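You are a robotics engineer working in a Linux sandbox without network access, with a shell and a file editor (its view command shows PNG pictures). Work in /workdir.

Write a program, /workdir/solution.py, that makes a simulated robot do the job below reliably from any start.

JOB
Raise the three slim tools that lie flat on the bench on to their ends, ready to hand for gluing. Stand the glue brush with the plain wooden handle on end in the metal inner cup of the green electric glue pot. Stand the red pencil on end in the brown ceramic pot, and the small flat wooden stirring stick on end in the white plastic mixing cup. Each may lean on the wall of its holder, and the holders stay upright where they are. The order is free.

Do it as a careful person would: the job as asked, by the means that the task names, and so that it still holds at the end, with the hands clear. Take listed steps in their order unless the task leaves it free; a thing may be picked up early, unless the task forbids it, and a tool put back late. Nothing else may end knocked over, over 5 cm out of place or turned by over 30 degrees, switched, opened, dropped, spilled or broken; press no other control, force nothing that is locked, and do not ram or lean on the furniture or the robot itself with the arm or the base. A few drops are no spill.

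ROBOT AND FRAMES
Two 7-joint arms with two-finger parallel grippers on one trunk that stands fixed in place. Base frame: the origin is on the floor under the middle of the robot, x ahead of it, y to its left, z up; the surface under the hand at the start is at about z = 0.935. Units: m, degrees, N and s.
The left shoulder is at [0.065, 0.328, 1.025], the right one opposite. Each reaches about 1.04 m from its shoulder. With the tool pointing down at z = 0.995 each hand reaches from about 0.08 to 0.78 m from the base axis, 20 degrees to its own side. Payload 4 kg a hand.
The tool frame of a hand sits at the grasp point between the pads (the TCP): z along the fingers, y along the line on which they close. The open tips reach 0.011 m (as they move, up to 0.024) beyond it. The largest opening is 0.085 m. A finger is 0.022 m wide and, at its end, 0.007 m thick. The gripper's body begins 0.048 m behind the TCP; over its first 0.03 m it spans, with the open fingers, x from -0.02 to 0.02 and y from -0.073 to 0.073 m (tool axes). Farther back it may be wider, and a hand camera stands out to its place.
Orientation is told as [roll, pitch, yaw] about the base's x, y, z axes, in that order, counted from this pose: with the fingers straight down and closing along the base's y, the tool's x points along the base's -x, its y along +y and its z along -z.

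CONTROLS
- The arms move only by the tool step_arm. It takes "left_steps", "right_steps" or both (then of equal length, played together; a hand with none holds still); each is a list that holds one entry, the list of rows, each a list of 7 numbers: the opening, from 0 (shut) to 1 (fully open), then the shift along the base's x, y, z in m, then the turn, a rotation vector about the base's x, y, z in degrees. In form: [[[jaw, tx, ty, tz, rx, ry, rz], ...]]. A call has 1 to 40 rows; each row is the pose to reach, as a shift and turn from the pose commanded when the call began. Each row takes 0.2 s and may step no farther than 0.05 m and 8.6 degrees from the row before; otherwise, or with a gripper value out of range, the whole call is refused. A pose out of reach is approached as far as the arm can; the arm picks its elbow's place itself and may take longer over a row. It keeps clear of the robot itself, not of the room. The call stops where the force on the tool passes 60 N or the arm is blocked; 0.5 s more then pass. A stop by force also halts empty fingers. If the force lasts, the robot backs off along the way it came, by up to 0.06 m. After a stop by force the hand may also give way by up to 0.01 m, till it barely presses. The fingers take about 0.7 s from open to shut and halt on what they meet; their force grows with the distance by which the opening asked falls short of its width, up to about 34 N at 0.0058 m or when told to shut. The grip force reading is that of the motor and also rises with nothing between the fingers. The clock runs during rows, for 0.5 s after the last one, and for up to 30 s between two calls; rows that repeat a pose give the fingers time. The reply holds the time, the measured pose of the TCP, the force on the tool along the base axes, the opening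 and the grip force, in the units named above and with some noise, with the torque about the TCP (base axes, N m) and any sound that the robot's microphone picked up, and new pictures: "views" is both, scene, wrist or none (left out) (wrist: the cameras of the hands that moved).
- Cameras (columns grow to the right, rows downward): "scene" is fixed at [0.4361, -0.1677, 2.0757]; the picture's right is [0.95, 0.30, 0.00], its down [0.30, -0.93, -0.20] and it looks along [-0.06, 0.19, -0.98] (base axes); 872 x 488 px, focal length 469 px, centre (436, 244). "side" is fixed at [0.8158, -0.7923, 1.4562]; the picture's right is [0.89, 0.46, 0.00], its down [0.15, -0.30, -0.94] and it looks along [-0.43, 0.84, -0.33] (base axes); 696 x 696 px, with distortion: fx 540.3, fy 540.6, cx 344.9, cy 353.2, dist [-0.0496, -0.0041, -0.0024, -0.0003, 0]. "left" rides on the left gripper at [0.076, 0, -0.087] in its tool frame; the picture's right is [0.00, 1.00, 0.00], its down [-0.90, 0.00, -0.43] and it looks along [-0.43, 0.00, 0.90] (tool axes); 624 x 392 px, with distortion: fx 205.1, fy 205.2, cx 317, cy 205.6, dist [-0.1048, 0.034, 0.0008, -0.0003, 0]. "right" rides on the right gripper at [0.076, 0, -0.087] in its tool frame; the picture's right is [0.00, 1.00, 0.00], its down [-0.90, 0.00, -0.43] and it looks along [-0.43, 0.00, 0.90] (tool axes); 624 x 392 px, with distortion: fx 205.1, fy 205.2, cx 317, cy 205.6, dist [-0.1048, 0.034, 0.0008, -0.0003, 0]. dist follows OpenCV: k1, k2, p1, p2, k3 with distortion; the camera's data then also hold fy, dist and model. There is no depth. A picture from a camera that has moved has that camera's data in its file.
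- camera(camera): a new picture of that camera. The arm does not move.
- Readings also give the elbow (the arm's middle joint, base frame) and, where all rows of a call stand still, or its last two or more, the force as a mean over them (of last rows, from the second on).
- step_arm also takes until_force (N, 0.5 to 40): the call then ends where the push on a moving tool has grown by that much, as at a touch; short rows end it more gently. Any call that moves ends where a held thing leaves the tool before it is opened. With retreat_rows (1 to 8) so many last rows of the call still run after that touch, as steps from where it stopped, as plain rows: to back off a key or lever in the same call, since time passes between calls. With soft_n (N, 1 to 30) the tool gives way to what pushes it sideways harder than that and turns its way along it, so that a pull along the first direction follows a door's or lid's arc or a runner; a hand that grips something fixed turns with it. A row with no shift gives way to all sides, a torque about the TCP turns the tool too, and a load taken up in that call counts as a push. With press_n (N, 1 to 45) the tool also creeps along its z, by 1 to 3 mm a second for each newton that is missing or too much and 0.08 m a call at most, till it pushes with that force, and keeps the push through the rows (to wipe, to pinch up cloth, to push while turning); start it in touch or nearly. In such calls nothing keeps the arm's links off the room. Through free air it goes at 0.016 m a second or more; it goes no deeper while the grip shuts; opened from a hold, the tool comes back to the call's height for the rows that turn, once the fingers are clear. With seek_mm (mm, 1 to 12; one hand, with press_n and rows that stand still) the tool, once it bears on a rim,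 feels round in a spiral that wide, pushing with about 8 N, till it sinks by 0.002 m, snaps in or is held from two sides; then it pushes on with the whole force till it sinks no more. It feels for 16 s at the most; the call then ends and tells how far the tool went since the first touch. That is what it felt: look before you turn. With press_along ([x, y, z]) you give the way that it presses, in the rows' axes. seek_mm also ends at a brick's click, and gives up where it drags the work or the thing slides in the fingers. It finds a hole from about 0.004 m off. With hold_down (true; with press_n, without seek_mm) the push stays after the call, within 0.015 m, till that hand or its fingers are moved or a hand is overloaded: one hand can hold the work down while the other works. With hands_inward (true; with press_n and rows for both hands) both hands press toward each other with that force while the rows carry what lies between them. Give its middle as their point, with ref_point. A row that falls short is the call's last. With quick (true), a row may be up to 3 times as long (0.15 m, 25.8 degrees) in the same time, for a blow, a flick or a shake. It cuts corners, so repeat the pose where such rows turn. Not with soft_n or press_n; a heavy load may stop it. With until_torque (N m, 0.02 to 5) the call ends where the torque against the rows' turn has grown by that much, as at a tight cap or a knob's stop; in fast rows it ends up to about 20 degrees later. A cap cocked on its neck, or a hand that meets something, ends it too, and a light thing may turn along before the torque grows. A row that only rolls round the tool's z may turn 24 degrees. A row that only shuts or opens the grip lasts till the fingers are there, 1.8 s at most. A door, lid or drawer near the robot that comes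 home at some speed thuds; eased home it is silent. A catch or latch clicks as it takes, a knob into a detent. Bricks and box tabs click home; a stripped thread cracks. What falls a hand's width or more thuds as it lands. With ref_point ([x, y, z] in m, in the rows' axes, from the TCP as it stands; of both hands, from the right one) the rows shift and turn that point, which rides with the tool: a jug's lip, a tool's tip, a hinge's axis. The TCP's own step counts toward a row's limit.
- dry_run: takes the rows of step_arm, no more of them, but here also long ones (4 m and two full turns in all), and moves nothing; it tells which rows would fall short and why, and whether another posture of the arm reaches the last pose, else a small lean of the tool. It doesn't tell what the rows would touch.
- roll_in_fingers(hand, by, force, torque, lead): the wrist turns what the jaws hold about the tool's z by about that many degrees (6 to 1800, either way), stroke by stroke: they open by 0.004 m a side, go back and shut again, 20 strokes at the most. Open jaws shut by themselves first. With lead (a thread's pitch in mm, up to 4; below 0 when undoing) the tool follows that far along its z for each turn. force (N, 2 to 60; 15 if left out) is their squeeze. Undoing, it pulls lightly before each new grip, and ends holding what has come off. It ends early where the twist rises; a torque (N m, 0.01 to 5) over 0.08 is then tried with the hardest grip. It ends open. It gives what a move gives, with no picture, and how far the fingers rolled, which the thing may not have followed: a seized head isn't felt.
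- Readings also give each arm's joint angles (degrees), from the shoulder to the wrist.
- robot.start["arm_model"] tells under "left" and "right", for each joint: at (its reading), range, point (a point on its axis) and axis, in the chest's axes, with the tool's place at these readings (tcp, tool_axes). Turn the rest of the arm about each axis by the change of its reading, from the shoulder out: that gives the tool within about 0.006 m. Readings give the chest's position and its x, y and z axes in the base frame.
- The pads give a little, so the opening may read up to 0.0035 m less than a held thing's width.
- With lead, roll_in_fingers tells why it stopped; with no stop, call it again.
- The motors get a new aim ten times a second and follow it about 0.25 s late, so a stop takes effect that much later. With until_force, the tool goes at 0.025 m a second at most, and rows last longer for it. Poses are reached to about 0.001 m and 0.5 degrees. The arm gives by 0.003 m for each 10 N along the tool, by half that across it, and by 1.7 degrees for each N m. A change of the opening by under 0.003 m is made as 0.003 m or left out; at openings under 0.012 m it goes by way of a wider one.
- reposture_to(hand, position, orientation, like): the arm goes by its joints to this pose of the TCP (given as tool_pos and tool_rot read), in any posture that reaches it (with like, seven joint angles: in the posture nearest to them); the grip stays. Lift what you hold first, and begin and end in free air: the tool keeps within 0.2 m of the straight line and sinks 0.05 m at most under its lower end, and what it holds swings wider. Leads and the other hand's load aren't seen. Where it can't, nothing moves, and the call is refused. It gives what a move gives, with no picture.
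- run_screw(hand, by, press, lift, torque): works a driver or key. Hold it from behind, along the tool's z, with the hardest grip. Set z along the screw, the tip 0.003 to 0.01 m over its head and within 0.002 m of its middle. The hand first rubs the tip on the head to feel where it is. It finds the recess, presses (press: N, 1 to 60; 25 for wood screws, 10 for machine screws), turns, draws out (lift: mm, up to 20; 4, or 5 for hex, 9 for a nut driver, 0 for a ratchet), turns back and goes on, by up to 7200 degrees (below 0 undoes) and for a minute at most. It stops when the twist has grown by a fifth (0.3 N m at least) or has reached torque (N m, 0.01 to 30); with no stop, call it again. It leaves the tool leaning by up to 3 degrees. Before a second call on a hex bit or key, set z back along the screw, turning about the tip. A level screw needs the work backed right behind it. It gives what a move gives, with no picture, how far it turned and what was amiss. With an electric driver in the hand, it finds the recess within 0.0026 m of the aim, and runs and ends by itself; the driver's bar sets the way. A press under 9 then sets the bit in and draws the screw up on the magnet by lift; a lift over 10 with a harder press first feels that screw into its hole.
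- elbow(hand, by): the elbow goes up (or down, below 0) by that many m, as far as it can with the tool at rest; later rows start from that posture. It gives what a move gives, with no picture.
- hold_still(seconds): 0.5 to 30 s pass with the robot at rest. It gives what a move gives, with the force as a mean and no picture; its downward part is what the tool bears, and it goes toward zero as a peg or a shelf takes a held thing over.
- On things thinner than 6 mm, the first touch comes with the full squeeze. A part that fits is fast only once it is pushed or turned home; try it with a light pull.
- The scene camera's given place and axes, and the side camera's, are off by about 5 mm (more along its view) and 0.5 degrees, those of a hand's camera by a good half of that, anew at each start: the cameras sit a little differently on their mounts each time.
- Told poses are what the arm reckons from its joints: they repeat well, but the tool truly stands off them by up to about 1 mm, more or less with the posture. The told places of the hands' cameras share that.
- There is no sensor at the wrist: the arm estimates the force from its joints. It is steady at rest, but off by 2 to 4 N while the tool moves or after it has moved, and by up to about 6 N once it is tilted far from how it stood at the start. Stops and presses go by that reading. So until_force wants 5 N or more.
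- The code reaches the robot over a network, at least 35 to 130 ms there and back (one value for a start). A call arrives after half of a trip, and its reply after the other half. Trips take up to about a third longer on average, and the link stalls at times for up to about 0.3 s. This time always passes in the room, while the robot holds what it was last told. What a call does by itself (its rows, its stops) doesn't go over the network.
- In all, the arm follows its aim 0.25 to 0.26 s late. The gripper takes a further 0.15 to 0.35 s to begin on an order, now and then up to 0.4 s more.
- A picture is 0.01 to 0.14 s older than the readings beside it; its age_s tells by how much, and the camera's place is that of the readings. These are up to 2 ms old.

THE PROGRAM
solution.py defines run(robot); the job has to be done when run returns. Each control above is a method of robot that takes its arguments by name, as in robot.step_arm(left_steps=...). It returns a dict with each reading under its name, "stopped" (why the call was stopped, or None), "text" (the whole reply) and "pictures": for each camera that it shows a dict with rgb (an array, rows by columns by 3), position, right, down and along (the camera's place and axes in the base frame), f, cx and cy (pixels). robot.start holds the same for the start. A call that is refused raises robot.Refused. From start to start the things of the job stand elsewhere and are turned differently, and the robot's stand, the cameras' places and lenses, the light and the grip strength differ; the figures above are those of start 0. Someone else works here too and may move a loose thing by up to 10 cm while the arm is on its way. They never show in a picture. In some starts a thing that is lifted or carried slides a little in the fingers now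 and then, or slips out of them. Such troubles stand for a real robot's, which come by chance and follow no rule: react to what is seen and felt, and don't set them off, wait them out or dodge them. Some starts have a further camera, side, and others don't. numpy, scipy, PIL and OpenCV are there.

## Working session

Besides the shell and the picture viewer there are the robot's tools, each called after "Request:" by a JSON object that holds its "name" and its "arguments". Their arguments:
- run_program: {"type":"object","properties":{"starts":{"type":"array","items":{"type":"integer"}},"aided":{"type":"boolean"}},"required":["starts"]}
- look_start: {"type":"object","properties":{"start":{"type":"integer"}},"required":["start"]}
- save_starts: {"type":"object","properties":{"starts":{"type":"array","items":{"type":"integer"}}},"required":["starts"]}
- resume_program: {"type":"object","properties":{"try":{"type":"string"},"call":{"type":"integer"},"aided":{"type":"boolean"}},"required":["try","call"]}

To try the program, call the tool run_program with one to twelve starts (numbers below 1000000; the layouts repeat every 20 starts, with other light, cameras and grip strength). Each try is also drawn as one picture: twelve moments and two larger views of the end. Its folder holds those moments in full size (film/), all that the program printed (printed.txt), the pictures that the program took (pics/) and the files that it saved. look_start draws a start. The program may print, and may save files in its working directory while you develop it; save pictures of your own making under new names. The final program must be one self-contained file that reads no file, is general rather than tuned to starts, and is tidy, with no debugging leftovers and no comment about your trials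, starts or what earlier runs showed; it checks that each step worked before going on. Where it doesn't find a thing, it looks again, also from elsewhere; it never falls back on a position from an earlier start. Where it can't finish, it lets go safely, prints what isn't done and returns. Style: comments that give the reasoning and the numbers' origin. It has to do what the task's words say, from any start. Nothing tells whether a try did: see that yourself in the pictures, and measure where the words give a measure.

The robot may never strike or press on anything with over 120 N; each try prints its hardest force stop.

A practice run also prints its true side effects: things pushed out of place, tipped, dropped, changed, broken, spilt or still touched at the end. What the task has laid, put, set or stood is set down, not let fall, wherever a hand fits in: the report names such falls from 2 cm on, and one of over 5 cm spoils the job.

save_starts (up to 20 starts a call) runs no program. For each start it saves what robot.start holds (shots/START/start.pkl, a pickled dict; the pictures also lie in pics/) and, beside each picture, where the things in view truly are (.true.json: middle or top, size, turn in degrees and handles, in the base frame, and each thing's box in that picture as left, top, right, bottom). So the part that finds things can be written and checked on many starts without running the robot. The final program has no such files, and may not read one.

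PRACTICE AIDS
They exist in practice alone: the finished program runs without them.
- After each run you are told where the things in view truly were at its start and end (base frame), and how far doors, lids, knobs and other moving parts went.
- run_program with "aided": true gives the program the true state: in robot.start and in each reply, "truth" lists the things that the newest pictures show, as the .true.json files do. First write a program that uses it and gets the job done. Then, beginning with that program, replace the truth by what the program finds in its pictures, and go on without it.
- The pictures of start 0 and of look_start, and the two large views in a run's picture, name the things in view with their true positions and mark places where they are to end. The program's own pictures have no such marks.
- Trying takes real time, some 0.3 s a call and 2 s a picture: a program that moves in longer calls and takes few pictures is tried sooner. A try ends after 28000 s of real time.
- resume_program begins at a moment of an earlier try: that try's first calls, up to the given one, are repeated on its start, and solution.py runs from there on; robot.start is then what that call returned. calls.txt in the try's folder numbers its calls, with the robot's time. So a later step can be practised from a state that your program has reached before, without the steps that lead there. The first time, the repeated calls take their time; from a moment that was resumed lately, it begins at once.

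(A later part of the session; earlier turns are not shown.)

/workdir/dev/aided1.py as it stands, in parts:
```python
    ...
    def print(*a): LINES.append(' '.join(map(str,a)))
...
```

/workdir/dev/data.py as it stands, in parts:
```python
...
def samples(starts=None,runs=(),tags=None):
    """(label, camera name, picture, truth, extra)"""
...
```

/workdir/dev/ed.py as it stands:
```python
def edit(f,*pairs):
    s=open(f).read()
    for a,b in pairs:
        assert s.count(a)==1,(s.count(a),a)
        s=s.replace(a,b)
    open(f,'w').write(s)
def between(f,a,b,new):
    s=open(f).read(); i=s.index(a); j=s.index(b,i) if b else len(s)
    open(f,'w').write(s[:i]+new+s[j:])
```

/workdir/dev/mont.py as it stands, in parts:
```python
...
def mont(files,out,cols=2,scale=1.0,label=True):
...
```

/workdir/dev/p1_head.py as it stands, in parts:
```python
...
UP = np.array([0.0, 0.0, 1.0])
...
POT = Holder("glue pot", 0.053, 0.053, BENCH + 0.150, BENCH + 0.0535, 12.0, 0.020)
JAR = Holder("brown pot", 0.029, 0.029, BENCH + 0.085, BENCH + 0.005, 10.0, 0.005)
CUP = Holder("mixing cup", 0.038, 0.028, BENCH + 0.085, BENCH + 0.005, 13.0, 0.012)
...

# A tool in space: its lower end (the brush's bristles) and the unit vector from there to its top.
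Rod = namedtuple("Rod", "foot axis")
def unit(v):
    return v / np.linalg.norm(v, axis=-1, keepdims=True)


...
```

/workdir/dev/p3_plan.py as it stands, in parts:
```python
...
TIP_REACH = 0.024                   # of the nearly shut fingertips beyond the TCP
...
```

```bash
cd /workdir; cat dev/p4_move.py dev/aided1.py; cat dev/data.py dev/cam.py dev/mont.py dev/ed.py dev/t_plan.py truth.py
```

```text
# ---------------------------------------------------------------------------------------------
# Moving
# ---------------------------------------------------------------------------------------------
class Hand:
    """One arm and its gripper: turns paths into rows and keeps the latest readings."""

    def __init__(self, robot, name):
        self.robot, self.name, self.arm = robot, name, Arm(robot.start, name)
        self.jaw = FULL
        self.note(robot.start)
        self.aim = self.pose

    def note(self, reply):
        self.reply = reply
        self.pose = pose_of(reply[self.name + "_tool_pos"], rotation(reply[self.name + "_tool_rot"]))
        self.joints = np.array(reply[self.name + "_joint angles"])
        self.opening = reply[self.name + "_opening"]

    def rows(self, poses):
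        """Rows count from the pose last commanded, not from the one measured."""
        turns = Rotation.from_matrix(axes_of(poses) @ axes_of(self.aim).T).as_rotvec(degrees=True)
        jaw = np.full((len(poses), 1), self.jaw / FULL)
        return {self.name + "_steps": [np.hstack([jaw, poses[:, :3] - self.aim[:3], turns]).tolist()]}

    def play(self, poses, **options):
        """Runs the rows. True if the hand got to the last pose."""
        for first in range(0, len(poses), 40):
            part = poses[first:first + 40]
            self.note(self.robot.step_arm(**self.rows(part), views="none", **options))
            turn = Rotation.from_matrix(axes_of(self.pose) @ axes_of(part[-1]).T).magnitude()
            there = np.linalg.norm(self.pose[:3] - part[-1, :3]) < 0.006 and np.degrees(turn) < 3
            if self.reply["stopped"] or not there:
                self.aim = self.pose
                return False
            self.aim = part[-1]
        return True

    def move(self, corners, pace=1.0, **options):
        """Along straight legs from corners[0], where the hand is, easing in and out."""
        poses = np.vstack([corners[0], between(list(corners), [20] * (len(corners) - 1))])
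        poses[0] = self.aim
        poses[0, 3] = corners[0][3] + wrap(self.aim[3] - corners[0][3])
        step = np.diff(poses, axis=0)
        # A row may be 0.05 and 8.6 degrees long; this stays a fifth below that.
        effort = np.maximum(np.linalg.norm(step[:, :3], axis=1) / 0.04,
                            (np.hypot(step[:, 3], step[:, 4]) + np.abs(step[:, 5])) / 7.0) / pace
        done = np.r_[0, np.cumsum(effort + 1e-9)]
        count = int(np.ceil(done[-1])) + 2
        speed = np.minimum(1, (np.minimum(np.arange(count), np.arange(count)[::-1]) + 1) / 3)
        at = np.cumsum(speed) / speed.sum() * done[-1]
        return self.play(np.stack([np.interp(at, done, column) for column in poses.T], 1), **options)

    def reaches(self, corners):
        """Asks the robot whether it can follow these legs from where it is."""
        poses = between(list(corners), [36 // (len(corners) - 1)] * (len(corners) - 1))
        try:
            return "short" not in self.robot.dry_run(**self.rows(poses))["text"]
        except self.robot.Refused:
            return False

    def grip(self, opening, rows=3):
        """The fingers take up to 0.75 s to begin; the further rows give them time to settle."""
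        self.jaw = opening
        return self.play(np.tile(self.aim, (rows, 1)))

    def reposture(self, q):
        pose = self.arm.pose(q)
        angles = Rotation.from_matrix(axes_of(pose) @ DOWN).as_euler("xyz", degrees=True)
        try:
            self.note(self.robot.reposture_to(hand=self.name, position=pose[:3].tolist(),
                                              orientation=angles.tolist(), like=q.tolist()))
        except self.robot.Refused:
            return False
        self.aim = self.pose
        return not self.reply["stopped"]

    def look(self):
        return self.robot.camera(camera=self.name)["pictures"][self.name]

    def park(self, room):
        """Up and back to the parking place, with the yaw that suits the joints best."""
        start = self.pose
        goal = np.array([[*parking(self.name), start[3] + turn, 0, 0] for turn in range(-200, 201, 20)])
        first = np.tile(at_least(start, TRAVEL), (len(goal), 1))
        way = between([np.tile(start, (len(goal), 1)), first, goal], [3, 20])
        cost = (self.arm.follow(np.tile(self.joints, (len(goal), 1)), way)[1]
                + crowding(room.hand_gap(way[:, 3:], self.jaw), 0.03) + np.abs(goal[:, 3] - start[3]) / 90)
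        if self.move([start, first[0], goal[cost.argmin()]]):
            return True
        postures = self.arm.postures
        return self.reposture(postures[np.abs(postures - self.joints).max(1).argmin()])


TN={POT:'glue pot liner',JAR:'brush jar',CUP:'mixing cup'}
def run(robot):
    def print(*a): LINES.append(' '.join(map(str,a)))
    np.set_printoptions(precision=3,suppress=True,linewidth=170)
    hands={h:Hand(robot,h) for h in SIDES}; T={}; LOG=[]; LINES=[]
    def upd(r):
        for t in r['truth']: T[t['name']]=t
    upd(robot.start)
    def rod_of(t):
        a=heading(180. if t is BRUSH else T[t.name]['yaw']); return Rod(np.array(T[t.name]['centre'])-a*t.length/2,a)
    def cen(h): return np.array(T[TN[h]]['centre'][:2])
    def snap(tag,h,t,pic=True):
        r=robot.camera(camera=h.name) if pic else h.reply; upd(r)
        seen=t.name in [x['name'] for x in r['truth']]; x=T[t.name]
        c=(np.array(x['centre'])-h.pose[:3])@axes_of(h.pose)
        if 1: LINES.append(' '.join(map(str,(' ',tag,h.reply['clock'],h.reply['stopped'],'err',(1000*(h.pose-h.aim)[:3]).round(1),'op',h.opening,'F',h.reply[h.name+'_ft_force'],'|',seen,'inhand',c*1000,x['centre'],x['yaw'],x['tilt'],x['foot_top_z'],cen(t.holder)))))
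        LOG.append((tag,t.name,h.name,h.pose,h.opening,r['pictures'].get(h.name),dict(T)))
    done=[]
    def room_for(t):
        room=Room(cen(POT))
        for h in TN: room.rims.append([*cen(h),h.radius,h.rim])
        for o in TOOLS:
            if o in done: room.posts.append([*cen(o.holder),o.holder.radius+.025,o.holder.floor+o.length])
            elif o is not t: room.balls+=[[*p,o.width/2] for p in along_rod(rod_of(o),o.length,10)]
        return room
    for h in hands.values(): print('park',h.park(room_for(None)),h.joints)
    for t in TOOLS:
        r=robot.camera(camera='scene'); upd(r); LOG.append(('scene',t.name,None,None,None,r['pictures']['scene'],dict(T)))
        room=room_for(t)
        plans=sorted([p for h in hands.values() for p in plan_pick(h.arm,h.name,room,t,rod_of(t),cen(t.holder),h.joints)],key=lambda p:p.cost)
        p=plans[0]; h=hands[p.hand]; print(t.name,round(p.cost,1),p.hand,p.pinch,p.posture)
        if p.posture is not None: print('repost',h.reposture(p.posture),h.joints)
        st=h.pose.copy(); ref=h.arm.pose(p.posture if p.posture is not None else h.joints); st[3]=ref[3]+wrap(st[3]-ref[3])
        print('reach',h.reaches(approach(st,p.pose)+[p.pose]), h.move(approach(st,p.pose)),h.joints)
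        snap('hover',h,t)
        rod=rod_of(t); pose,held=pinch_pose(t,rod,p.pinch); pose[3]=h.aim[3]+wrap(pose[3]-h.aim[3])
        if np.abs(pose-p.pose)[:2].max()>.005: print('MOVED',pose,p.pose)
        h.jaw=PICK_OPENING
        h.move([h.aim,raised(pose,HOVER),raised(pose,.012)],pace=.5); h.move([h.aim,pose],pace=.1,until_force=8)
        snap('down',h,t)
        h.grip(0.,5); snap('shut',h,t)
        h.move([pose,raised(pose,HOVER)],pace=.6); snap('lift',h,t)
        print('   nominal',1000*(held.foot+held.axis*t.length/2))
        if h.opening<.002: print('LOST'); h.grip(FULL); h.park(room); continue
        b=h.aim; c00=cen(t.holder)
        c,cs=plan_carry(h.arm,room_for(t),t,cen(t.holder),h.joints[None],b[None],Rod(held.foot[None],held.axis[None])); via,over,stand=cs[0]
        lk=over.copy(); lk[:3]+=.05*heading(over[3])*-1
        print('carry',c,stand,h.reaches([b,via,lk,over,stand]),h.move([b,via,lk]),h.joints); snap('look',h,t); c0=cen(t.holder)
        if h.opening>.002: h.move([lk,raised(over,-.015)]); snap('over',h,t)
        if h.opening<.002: print('LOST'); h.grip(FULL); h.park(room); continue
        s2=stand.copy(); s2[:2]+=cen(t.holder)-c00
        if np.abs(s2-stand).max()>.005: print('HOLDER MOVED'); stand=s2; h.move([h.aim,raised(stand,h.aim[2]-stand[2])])
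        h.move([h.aim,stand],pace=.12,until_force=7); snap('stand',h,t)
        h.grip(RELEASE_OPENING,5); snap('open',h,t,False)
        h.move([h.aim,backed(h.aim,.07)],pace=.5); snap('back',h,t)
        done.append(t); h.jaw=FULL; print('park',h.park(room_for(None)),h.joints)
    r=robot.camera(camera='scene'); upd(r)
    LOG.append(('end',None,None,None,None,r['pictures']['scene'],dict(T)))
    import pickle; pickle.dump(LOG,open('log.pkl','wb')); open('lines.txt','w').write('\n'.join(LINES))
import sys,glob,pickle,os; sys.path.insert(0,'/workdir'); sys.path.insert(0,'/workdir/dev')
from truth import *
def samples(starts=None,runs=(),tags=None):
    """(label, camera name, picture, truth, extra)"""
    for s in starts or []:
        S=start(s);T=truth(s)
        for c in ('scene','left','right'): yield f'{s}{c}',c,S['pictures'][c],T,None
    for d in runs:
        for tag,n,h,pose,op,pic,T in pickle.load(open(d+'/log.pkl','rb')):
            if pic is not None and (tags is None or tag in tags): yield f"{d[5:]}:{tag}:{n}",h or 'scene',pic,T,(tag,n,pose,op)
import numpy as np, cv2, json
def project(c,P):
    P=np.asarray(P,float)-np.array(c['position'])
    z=P@np.array(c['along']); x=P@np.array(c['right'])/z; y=P@np.array(c['down'])/z
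    if c.get('dist') is not None:
        k1,k2,p1,p2,k3=c['dist']; r=x*x+y*y; g=1+r*(k1+r*(k2+r*k3))
        x,y=x*g+2*p1*x*y+p2*(r+2*x*x),y*g+p1*(r+2*y*y)+2*p2*x*y
    return np.stack([c['cx']+c['f']*x,c['cy']+c.get('fy',c['f'])*y],-1)
def loadpic(f):
    c=json.load(open(f[:-4]+'.json')); c['rgb']=cv2.imread(f)[...,::-1].copy(); return c
def ortho(c,x0,x1,y0,y1,z,step):
    X,Y=np.meshgrid(np.arange(x0,x1,step),np.arange(y0,y1,step),indexing='ij')
    u=project(c,np.stack([X,Y,0*X+z],-1)).astype(np.float32)
    return cv2.remap(c['rgb'],u[...,0],u[...,1],cv2.INTER_CUBIC)
def ray(c,u):
    K=np.array([[c['f'],0,c['cx']],[0,c.get('fy',c['f']),c['cy']],[0,0,1]])
    n=cv2.undistortPoints(np.array([[u]],float),K,np.array(c.get('dist',[0]*5),float))[0,0]
    d=np.array(c['along'])+n[0]*np.array(c['right'])+n[1]*np.array(c['down']); return d/np.linalg.norm(d)
import cv2,sys,numpy as np
def mont(files,out,cols=2,scale=1.0,label=True):
    ims=[cv2.imread(f) if isinstance(f,str) else f for f in files]
    H=max(i.shape[0] for i in ims);W=max(i.shape[1] for i in ims)
    o=[]
    for f,i in zip(files,ims):
        c=np.zeros((H,W,3),np.uint8);c[:i.shape[0],:i.shape[1]]=i
        if scale!=1: c=cv2.resize(c,None,fx=scale,fy=scale,interpolation=cv2.INTER_AREA if scale<1 else cv2.INTER_CUBIC)
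        if label and isinstance(f,str): cv2.putText(c,f.split('/')[-1][:-4],(4,14),0,.45,(0,255,255),1)
        o.append(c)
    while len(o)%cols:o.append(o[0]*0)
    cv2.imwrite(out,np.vstack([np.hstack(o[i:i+cols]) for i in range(0,len(o),cols)]))
if __name__=='__main__':
    mont(sys.argv[3:],'/workdir/pics/a.png',int(sys.argv[1]),float(sys.argv[2]))
def edit(f,*pairs):
    s=open(f).read()
    for a,b in pairs:
        assert s.count(a)==1,(s.count(a),a)
        s=s.replace(a,b)
    open(f,'w').write(s)
def between(f,a,b,new):
    s=open(f).read(); i=s.index(a); j=s.index(b,i) if b else len(s)
    open(f,'w').write(s[:i]+new+s[j:])
import sys,time; sys.path.insert(0,'.')
from truth import *
exec(open('dev/p1_head.py').read()+open('dev/p3_plan.py').read())
np.set_printoptions(precision=3,suppress=True,linewidth=170)
TN={POT:'glue pot liner',JAR:'brush jar',CUP:'mixing cup'}
for s in range(20):
    S=start(s);T=truth(s); arms={h:Arm(S,h) for h in SIDES}
    cen={h:np.array(T[n]['centre'][:2]) for h,n in TN.items()}
    rods={}
    for t in TOOLS:
        a=heading(180. if t is BRUSH else T[t.name]['yaw']); rods[t]=Rod(np.array(T[t.name]['centre'])-a*t.length/2,a)
    done=[]
    for t in TOOLS:
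        room=Room(cen[POT])
        for h,c in cen.items(): room.rims.append([*c,h.radius,h.rim])
        for o in TOOLS:
            if o in done: room.posts.append([*cen[o.holder],o.holder.radius+.025,o.holder.floor+o.length])
            elif o is not t: room.balls+=[[*p,o.width/2] for p in along_rod(rods[o],o.length,10)]
        t0=time.time(); out=[]
        for h in SIDES:
            P=plan_pick(arms[h],h,room,t,rods[t],cen[t.holder],arms[h].postures[2])
            if P: out.append(P[0])
        p=min(out,key=lambda p:p.cost)
        print(s,t.name[:6],[(o.hand[0],round(o.cost,1)) for o in out],tuple(p.pinch),None if p.posture is None else p.posture[4:].round(),p.pose,'gap',room.hand_gap(p.pose[None,None],PICK_OPENING),round(time.time()-t0,1)) if t is BRUSH or p.cost>8 else 0
        done.append(t)
import json,glob,pickle,numpy as np
def truth(s,root='shots'):
    T={}
    for f in sorted(glob.glob(f'{root}/{s}/pics/*.true.json')):
        for t in json.load(open(f))['things']:
            T.setdefault(t['name'],t)
    return T
def start(s,root='shots'): return pickle.load(open(f'{root}/{s}/start.pkl','rb'))
```

```bash
cd /workdir; python3 dev/mont.py 3 0.7 shots/0/pics/000_scene.png shots/1/pics/000_scene.png shots/2/pics/000_scene.png shots/3/pics/000_scene.png shots/4/pics/000_scene.png shots/5/pics/000_scene.png shots/6/pics/000_scene.png shots/7/pics/000_scene.png shots/8/pics/000_scene.png; ls shots/0/pics; cat shots/0/pics/000_scene.true.json | head -c 1800
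```

```text
000_left.json
000_left.png
000_left.true.json
000_right.json
000_right.png
000_right.true.json
000_scene.json
000_scene.png
000_scene.true.json
000_side.json
000_side.png
000_side.true.json
{"time_s": 0.0, "things": [{"name": "glue brush", "centre": [0.35, 0.233, 0.943], "size": [0.016, 0.016, 0.2], "yaw": -90.0, "tilt": 90, "foot_top_z": [0.934, 0.952], "box": [415, 160, 491, 186]}, {"name": "glue pot liner", "centre": [0.775, 0.15, 1.056], "size": [0.11, 0.107, 0.143], "yaw": -90.0, "tilt": 0, "foot_top_z": [0.985, 1.128], "box": [602, 216, 665, 268]}, {"name": "stirring stick", "centre": [0.369, 0.15, 0.938], "size": [0.16, 0.012, 0.006], "yaw": -177.0, "tilt": 0, "foot_top_z": [0.935, 0.941], "box": [419, 195, 481, 215]}, {"name": "mixing cup", "centre": [0.439, 0.02, 0.978], "size": [0.078, 0.076, 0.085], "yaw": -39.0, "tilt": 0, "foot_top_z": [0.935, 1.02], "box": [446, 239, 481, 274]}, {"name": "pencil", "centre": [0.393, -0.207, 0.939], "size": [0.172, 0.008, 0.008], "yaw": 33.0, "tilt": 0, "foot_top_z": [0.935, 0.943], "box": [379, 336, 451, 358]}, {"name": "brush jar", "centre": [0.423, -0.325, 0.977], "size": [0.06, 0.06, 0.085], "yaw": 175.0, "tilt": 0, "foot_top_z": [0.935, 1.02], "box": [396, 387, 425, 420]}, {"name": "kitchen scale tare button", "centre": [0.584, 0.425, 0.954], "handles": [[0.584, 0.425, 0.956]], "moves": "slides", "axis": [0.0, 0.0, -1.0], "now": -0.0, "shut_open": [0.0, 0.002], "box": [559, 125, 566, 132]}, {"name": "white keytop", "centre": [0.65, -0.335, 0.956], "size": [0.023, 0.157, 0.022], "yaw": -90.0, "tilt": 0, "foot_top_z": [0.945, 0.967], "box": [471, 421, 542, 453]}, {"name": "white keytop", "centre": [0.65, -0.37, 0.956], "size": [0.023, 0.157, 0.022], "yaw": -90.0, "tilt": 0, "foot_top_z": [0.945, 0.967], "box":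 [466, 436, 537, 471]}, {"name": "white keytop", "centre": [0.65, -0.3, 0.956], "size": [0.023, 0.157, 0.022], "yaw": -90.0, "tilt": 0, "foot_top_z": [0.945, 0.967], "box": [475, 406, 546, 435]}, {"name
```

View /workdir/pics/a.png

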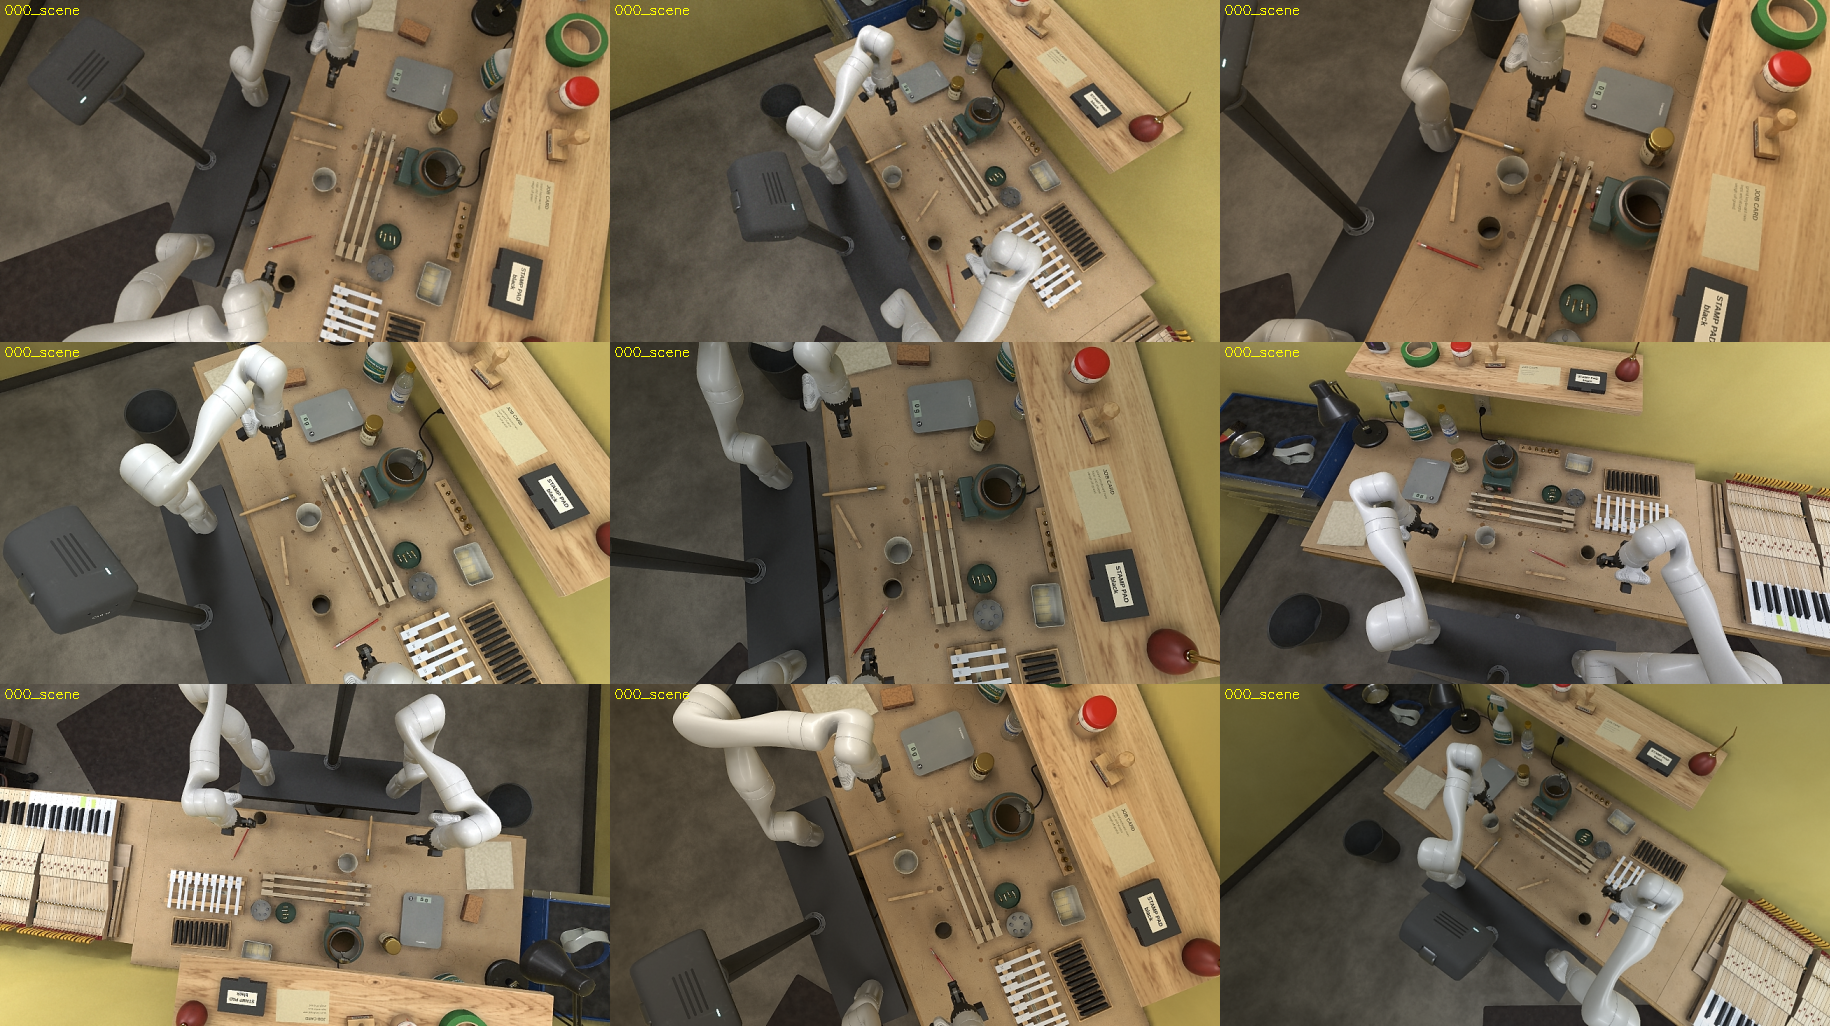

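```bash
cd /workdir; cat > /tmp/v.py <<'E'
import sys; sys.path.insert(0,'/workdir/dev')
from data import *; from mont import mont
L=[p['rgb'][...,::-1].copy() for l,c,p,T,e in samples(runs=['runs/006_start3'],tags=('hover','lift','look','back'))]
mont(L,'pics/a.png',4,0.78)
E
python3 /tmp/v.py
```

```text
(no output)
```

View /workdir/pics/a.png

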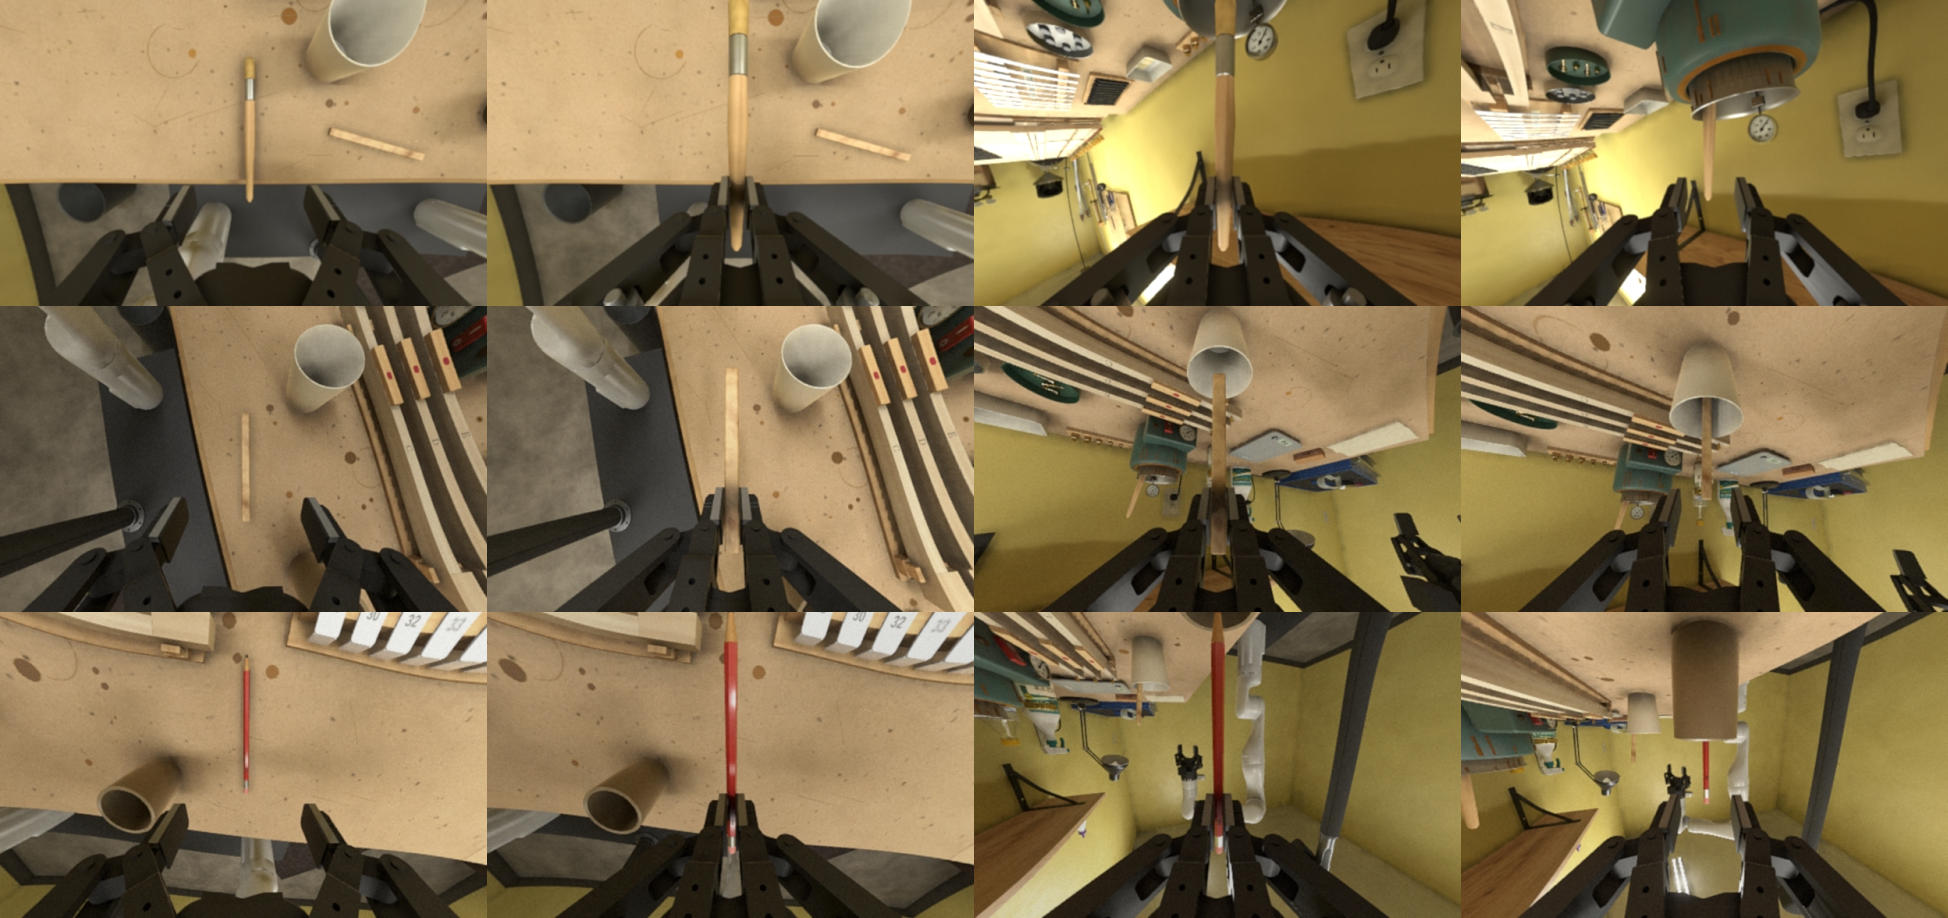

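```bash
cd /workdir; cat > dev/p2_see.py <<'E'
# ---------------------------------------------------------------------------------------------
# Seeing
# ---------------------------------------------------------------------------------------------
class View:
    """A picture that can be read at points in space. Its three channels are logarithms, so their
    differences between neighbouring places depend on neither exposure nor colour cast."""

    def __init__(self, picture, opening=None):
        self.position = np.array(picture["position"], np.float32)
        self.axes = np.array([picture["right"], picture["down"], picture["along"]], np.float32)
        self.focal = picture["f"], picture.get("fy", picture["f"])
        self.centre = picture["cx"], picture["cy"]
        self.lens = picture.get("dist", [0.0] * 5)
        r, g, b = np.moveaxis(np.log(picture["rgb"].astype(np.float32) + 8), -1, 0)
        self.channels = np.dstack([(r + g + b) / 3, r - g, g - b])      # bright, red, yellow
        if opening is not None:
            self.hide_fingers(opening)

    def pixels(self, local):
        """Columns and rows of points given in the camera's axes."""
        depth = np.maximum(local[..., 2], 1e-3)
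        x, y = local[..., 0] / depth, local[..., 1] / depth
        k1, k2, p1, p2, k3 = self.lens
        r = np.minimum(x * x + y * y, 4.5)      # beyond the corners the polynomial may fold back
        gain = 1 + r * (k1 + r * (k2 + r * k3)) + 2 * (p1 * y + p2 * x) * (r < 4.5)
        return (self.centre[0] + self.focal[0] * (x * gain + p2 * r),
                self.centre[1] + self.focal[1] * (y * gain + p1 * r))

    def hide_fingers(self, opening):
        """Blanks the hand's own fingers and palm, from their outline in the tool frame."""
        half = opening / 2
        mask = np.zeros(self.channels.shape[:2], np.uint8)
        fingers = [[[x, side * y, z] for x in (-0.012, 0.013) for y, z in corners]
                   for side in (1, -1) for corners in (
                       [(half, TIP_REACH + 0.001), (half + 0.009, TIP_REACH + 0.001), (half, -0.02),
                        (half + 0.025, -0.018)],
                       [(half, -0.016), (half + 0.028, -0.016), (0.0, -0.06), (0.085, -0.062)])]
        palm = [[x, y, z] for x in (-0.02, 0.03) for y in (-0.07, 0.07) for z in (-0.045, -0.07)]
        for corners in fingers + [palm]:
            local = (np.array(corners) - CAMERA_AT) @ CAMERA_AXES.T
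            cv2.fillConvexPoly(mask, cv2.convexHull(np.int32(np.stack(self.pixels(local), -1))), 1)
        self.channels[cv2.dilate(mask, np.ones((5, 5))) > 0] = np.nan

    def at(self, points):
        """The channels at a grid of points (rows, columns, 3); nan where they aren't in view."""
        local = (points.astype(np.float32) - self.position) @ self.axes.T
        columns, rows = self.pixels(local)
        return cv2.remap(self.channels, np.float32(columns), np.float32(rows), cv2.INTER_LINEAR,
                         borderValue=(np.nan,) * 3)

    def grain(self, point):
        """The size of a pixel at this point."""
        return np.linalg.norm(point - self.position) / self.focal[0]


E
cat >> dev/p1_head.py <<'E'
E
python3 - <<'E'
import sys; sys.path.insert(0,'/workdir/dev')
from ed import *
edit('/workdir/dev/p1_head.py',('''# A tool in space:''','''# A hand's camera in its tool frame, from the task: its place, and its right, down and along.
CAMERA_AT = np.array([0.076, 0.0, -0.087])
CAMERA_AXES = np.array([[0.0, 1.0, 0.0], [-0.903, 0.0, -0.43], [-0.43, 0.0, 0.903]])

# A tool in space:'''))
E
cat > dev/lib.py <<'E'
import sys,time,glob; sys.path.insert(0,'/workdir/dev')
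from data import *
from mont import mont
exec(open('/workdir/dev/p1_head.py').read()+open('/workdir/dev/p2_see.py').read()+open('/workdir/dev/p3_plan.py').read())
np.set_printoptions(precision=3,suppress=True,linewidth=190)
TN={POT:'glue pot liner',JAR:'brush jar',CUP:'mixing cup'}
RUNS=['runs/005_start0']+sorted(glob.glob('runs/006*'))
def view(c,p,e): return View(p,None if c=='scene' else (e[3] if e else .085))
E
cat > /tmp/v.py <<'E'
exec(open('dev/lib.py').read())
L=[]
for l,c,p,T,e in samples(runs=['runs/006_start3','runs/006_start4'],tags=('hover','down','lift')):
    if 'pencil' in l: continue
    v=view(c,p,e); im=cv2.convertScaleAbs(p['rgb'][...,::-1].copy(),alpha=1.5,beta=10); m=np.isnan(v.channels[...,0]).astype(np.uint8)
    cv2.drawContours(im,cv2.findContours(m,cv2.RETR_LIST,1)[0],-1,(0,255,0),1); L.append(im)
mont(L[:9],'pics/a.png',3,0.9)
E
python3 /tmp/v.py; grep -E "shut|lift|look|stand|nominal" runs/006_start6/lines.txt | cut -c1-230
```

```text
  shut 18.1 None err [ 0.  -0.1 -0. ] op 0.0132 F [1.0, -1.3, -0.5] | True inhand [39.786  0.004 29.897] [0.35, 0.183, 0.943] -90.0 90 [0.935, 0.952] [0.775 0.1  ]
  lift 20.3 None err [ 0.  -0.1  0.2] op 0.0132 F [-0.7, 0.8, -0.8] | True inhand [39.581 -0.1   30.917] [0.35, 0.183, 1.042] -90.0 89 [1.032, 1.052] [0.775 0.1  ]
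   nominal [39.841 -0.    29.858]
  look 26.8 None err [0.2 0.1 0.9] op 0.0128 F [-0.6, -0.7, -1.1] | True inhand [38.792 -0.025 34.742] [0.734, 0.089, 1.215] 55.0 10 [1.115, 1.314] [0.775 0.1  ]
  stand 34.3 None err [-0.3  0.4  0.5] op 0.0128 F [-1.3, 0.8, 1.7] | True inhand [38.748 -0.218 35.074] [0.772, 0.057, 1.088] 55.0 11 [0.988, 1.188] [0.776 0.099]
  shut 53.9 None err [-0.  -0.1  0.2] op 0.012 F [-0.8, 1.6, 2.0] | True inhand [47.043  0.133 21.864] [0.347, 0.067, 0.938] 80.0 0 [0.935, 0.941] [0.466 0.09 ]
  lift 56.1 None err [0.1 0.1 0. ] op 0.012 F [0.1, 1.3, 0.3] | True inhand [46.942 -0.008 21.418] [0.347, 0.067, 1.038] 80.0 0 [1.034, 1.041] [0.466 0.09 ]
   nominal [47.  -0.  21.5]
  look 58.1 stopped in row 6 (left hand): the held thing left the tool; the commanded pose is now the measured one err [0. 0. 0.] op 0.0 F [0.8, -0.6, 0.6] | True inhand [114.915 -14.004 172.728] [0.371, 0.064, 0.938] 89.0 0 [0.93
  shut 84.9 None err [ 0.1 -0.2  0.2] op 0.0076 F [0.5, 2.1, 2.6] | True inhand [31.813 -0.353 20.755] [0.419, -0.364, 0.939] -20.0 0 [0.935, 0.943] [ 0.322 -0.28 ]
  lift 87.0 None err [-0.3  0.1  0.1] op 0.0072 F [0.8, 0.5, 0.5] | True inhand [32.292 -0.21  20.656] [0.419, -0.364, 1.039] -20.0 0 [1.035, 1.043] [ 0.322 -0.28 ]
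   nominal [32.   0.  20.5]
  look 91.3 None err [-0.2 -0.3 -0.2] op 0.0072 F [2.6, 1.5, 1.1] | True inhand [32.535  0.092 20.495] [0.327, -0.31, 1.136] -80.0 80 [1.051, 1.222] [ 0.322 -0.28 ]
  stand 98.1 None err [-0.4 -0.7 -0.1] op 0.0072 F [1.0, 1.5, 2.3] | True inhand [31.648  0.095 20.495] [0.318, -0.261, 1.027] -80.0 80 [0.941, 1.112] [ 0.322 -0.28 ]
```

View /workdir/pics/a.png

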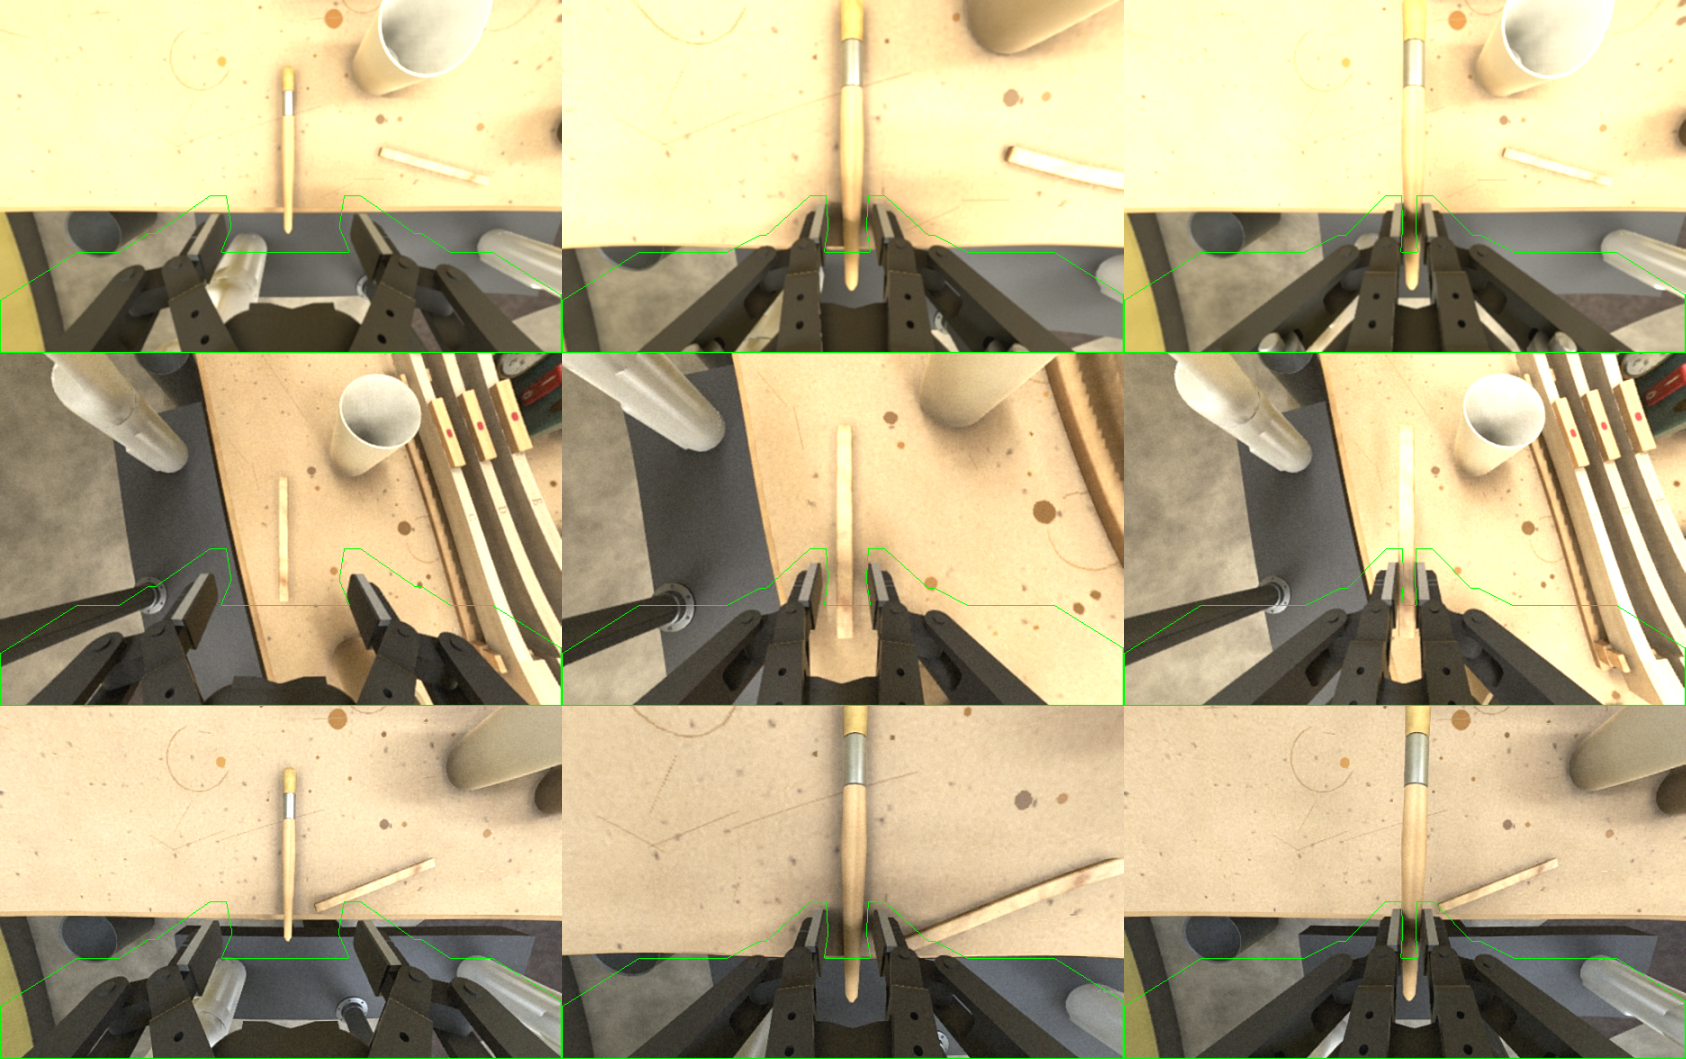

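```bash
cd /workdir; python3 - <<'E'
import sys; sys.path.insert(0,'/workdir/dev')
from ed import *
between('/workdir/dev/p2_see.py','    def hide_fingers','    def at(','''    def hide_fingers(self, opening):
        """Blanks the hand's own fingers and palm. Their outline is measured in a hand's picture,
        in focal lengths from its centre; the fingers part by 4.5 of these for each m of opening."""
        rows, columns = np.indices(self.channels.shape[:2])
        aside = np.abs(columns - self.centre[0]) / self.focal[0] - 4.5 * opening
        down = (rows - self.centre[1]) / self.focal[1]
        edge = np.interp(aside, [0.11, 0.20, 0.37, 1.05], [0.10, 0.33, 0.35, 0.92])
        self.channels[((aside > -0.015) & (down > edge)) | (down > 0.72)] = np.nan

''')
edit('/workdir/dev/p1_head.py',('''# A hand's camera in its tool frame, from the task: its place, and its right, down and along.
CAMERA_AT = np.array([0.076, 0.0, -0.087])
CAMERA_AXES = np.array([[0.0, 1.0, 0.0], [-0.903, 0.0, -0.43], [-0.43, 0.0, 0.903]])

''',''))
E
cat > /tmp/v.py <<'E'
exec(open('dev/lib.py').read())
# orthorectified patches at rim height
import random
random.seed(1)
out={h:[] for h in TN}
for l,c,p,T,e in samples(range(20),RUNS,tags=('hover','scene')):
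    for h,n in TN.items():
        if n not in T: continue
        cen=np.array([*T[n]['centre'][:2],h.rim]); v=view(c,p,e)
        d=unit((v.position-cen)*[1,1,0]); q=np.cross(UP,d)
        g=np.linspace(-2,2,80)*h.radius
        P=cen+g[:,None,None]*d+g[None,:,None]*q
        f=v.at(P)
        if np.isnan(f[20:60,20:60]).mean()>.2: continue
        f=np.nan_to_num(f); L,R,Y=np.moveaxis(f,-1,0); G=L-(R-Y)/3
        im=np.uint8(np.clip(np.exp(np.dstack([G-Y,G,G+R]))-8,0,255))
        el=np.degrees(np.arcsin(unit(v.position-cen)[2]))
        cv2.putText(im,f'{c[0]}{el:.0f}',(1,10),0,.35,(0,255,0),1)
        out[h].append((c,im))
L=[]
for h in TN:
    s=[i for c,i in out[h] if c=='scene']; w=[i for c,i in out[h] if c!='scene']; print(len(s),len(w))
    random.shuffle(w)
    L+=(s[:20]+w[:20]+[s[0]*0]*40)[:40]
mont(L,'pics/a.png',20,1.2)
E
python3 /tmp/v.py
```

```text
44 0
44 24
44 28
```

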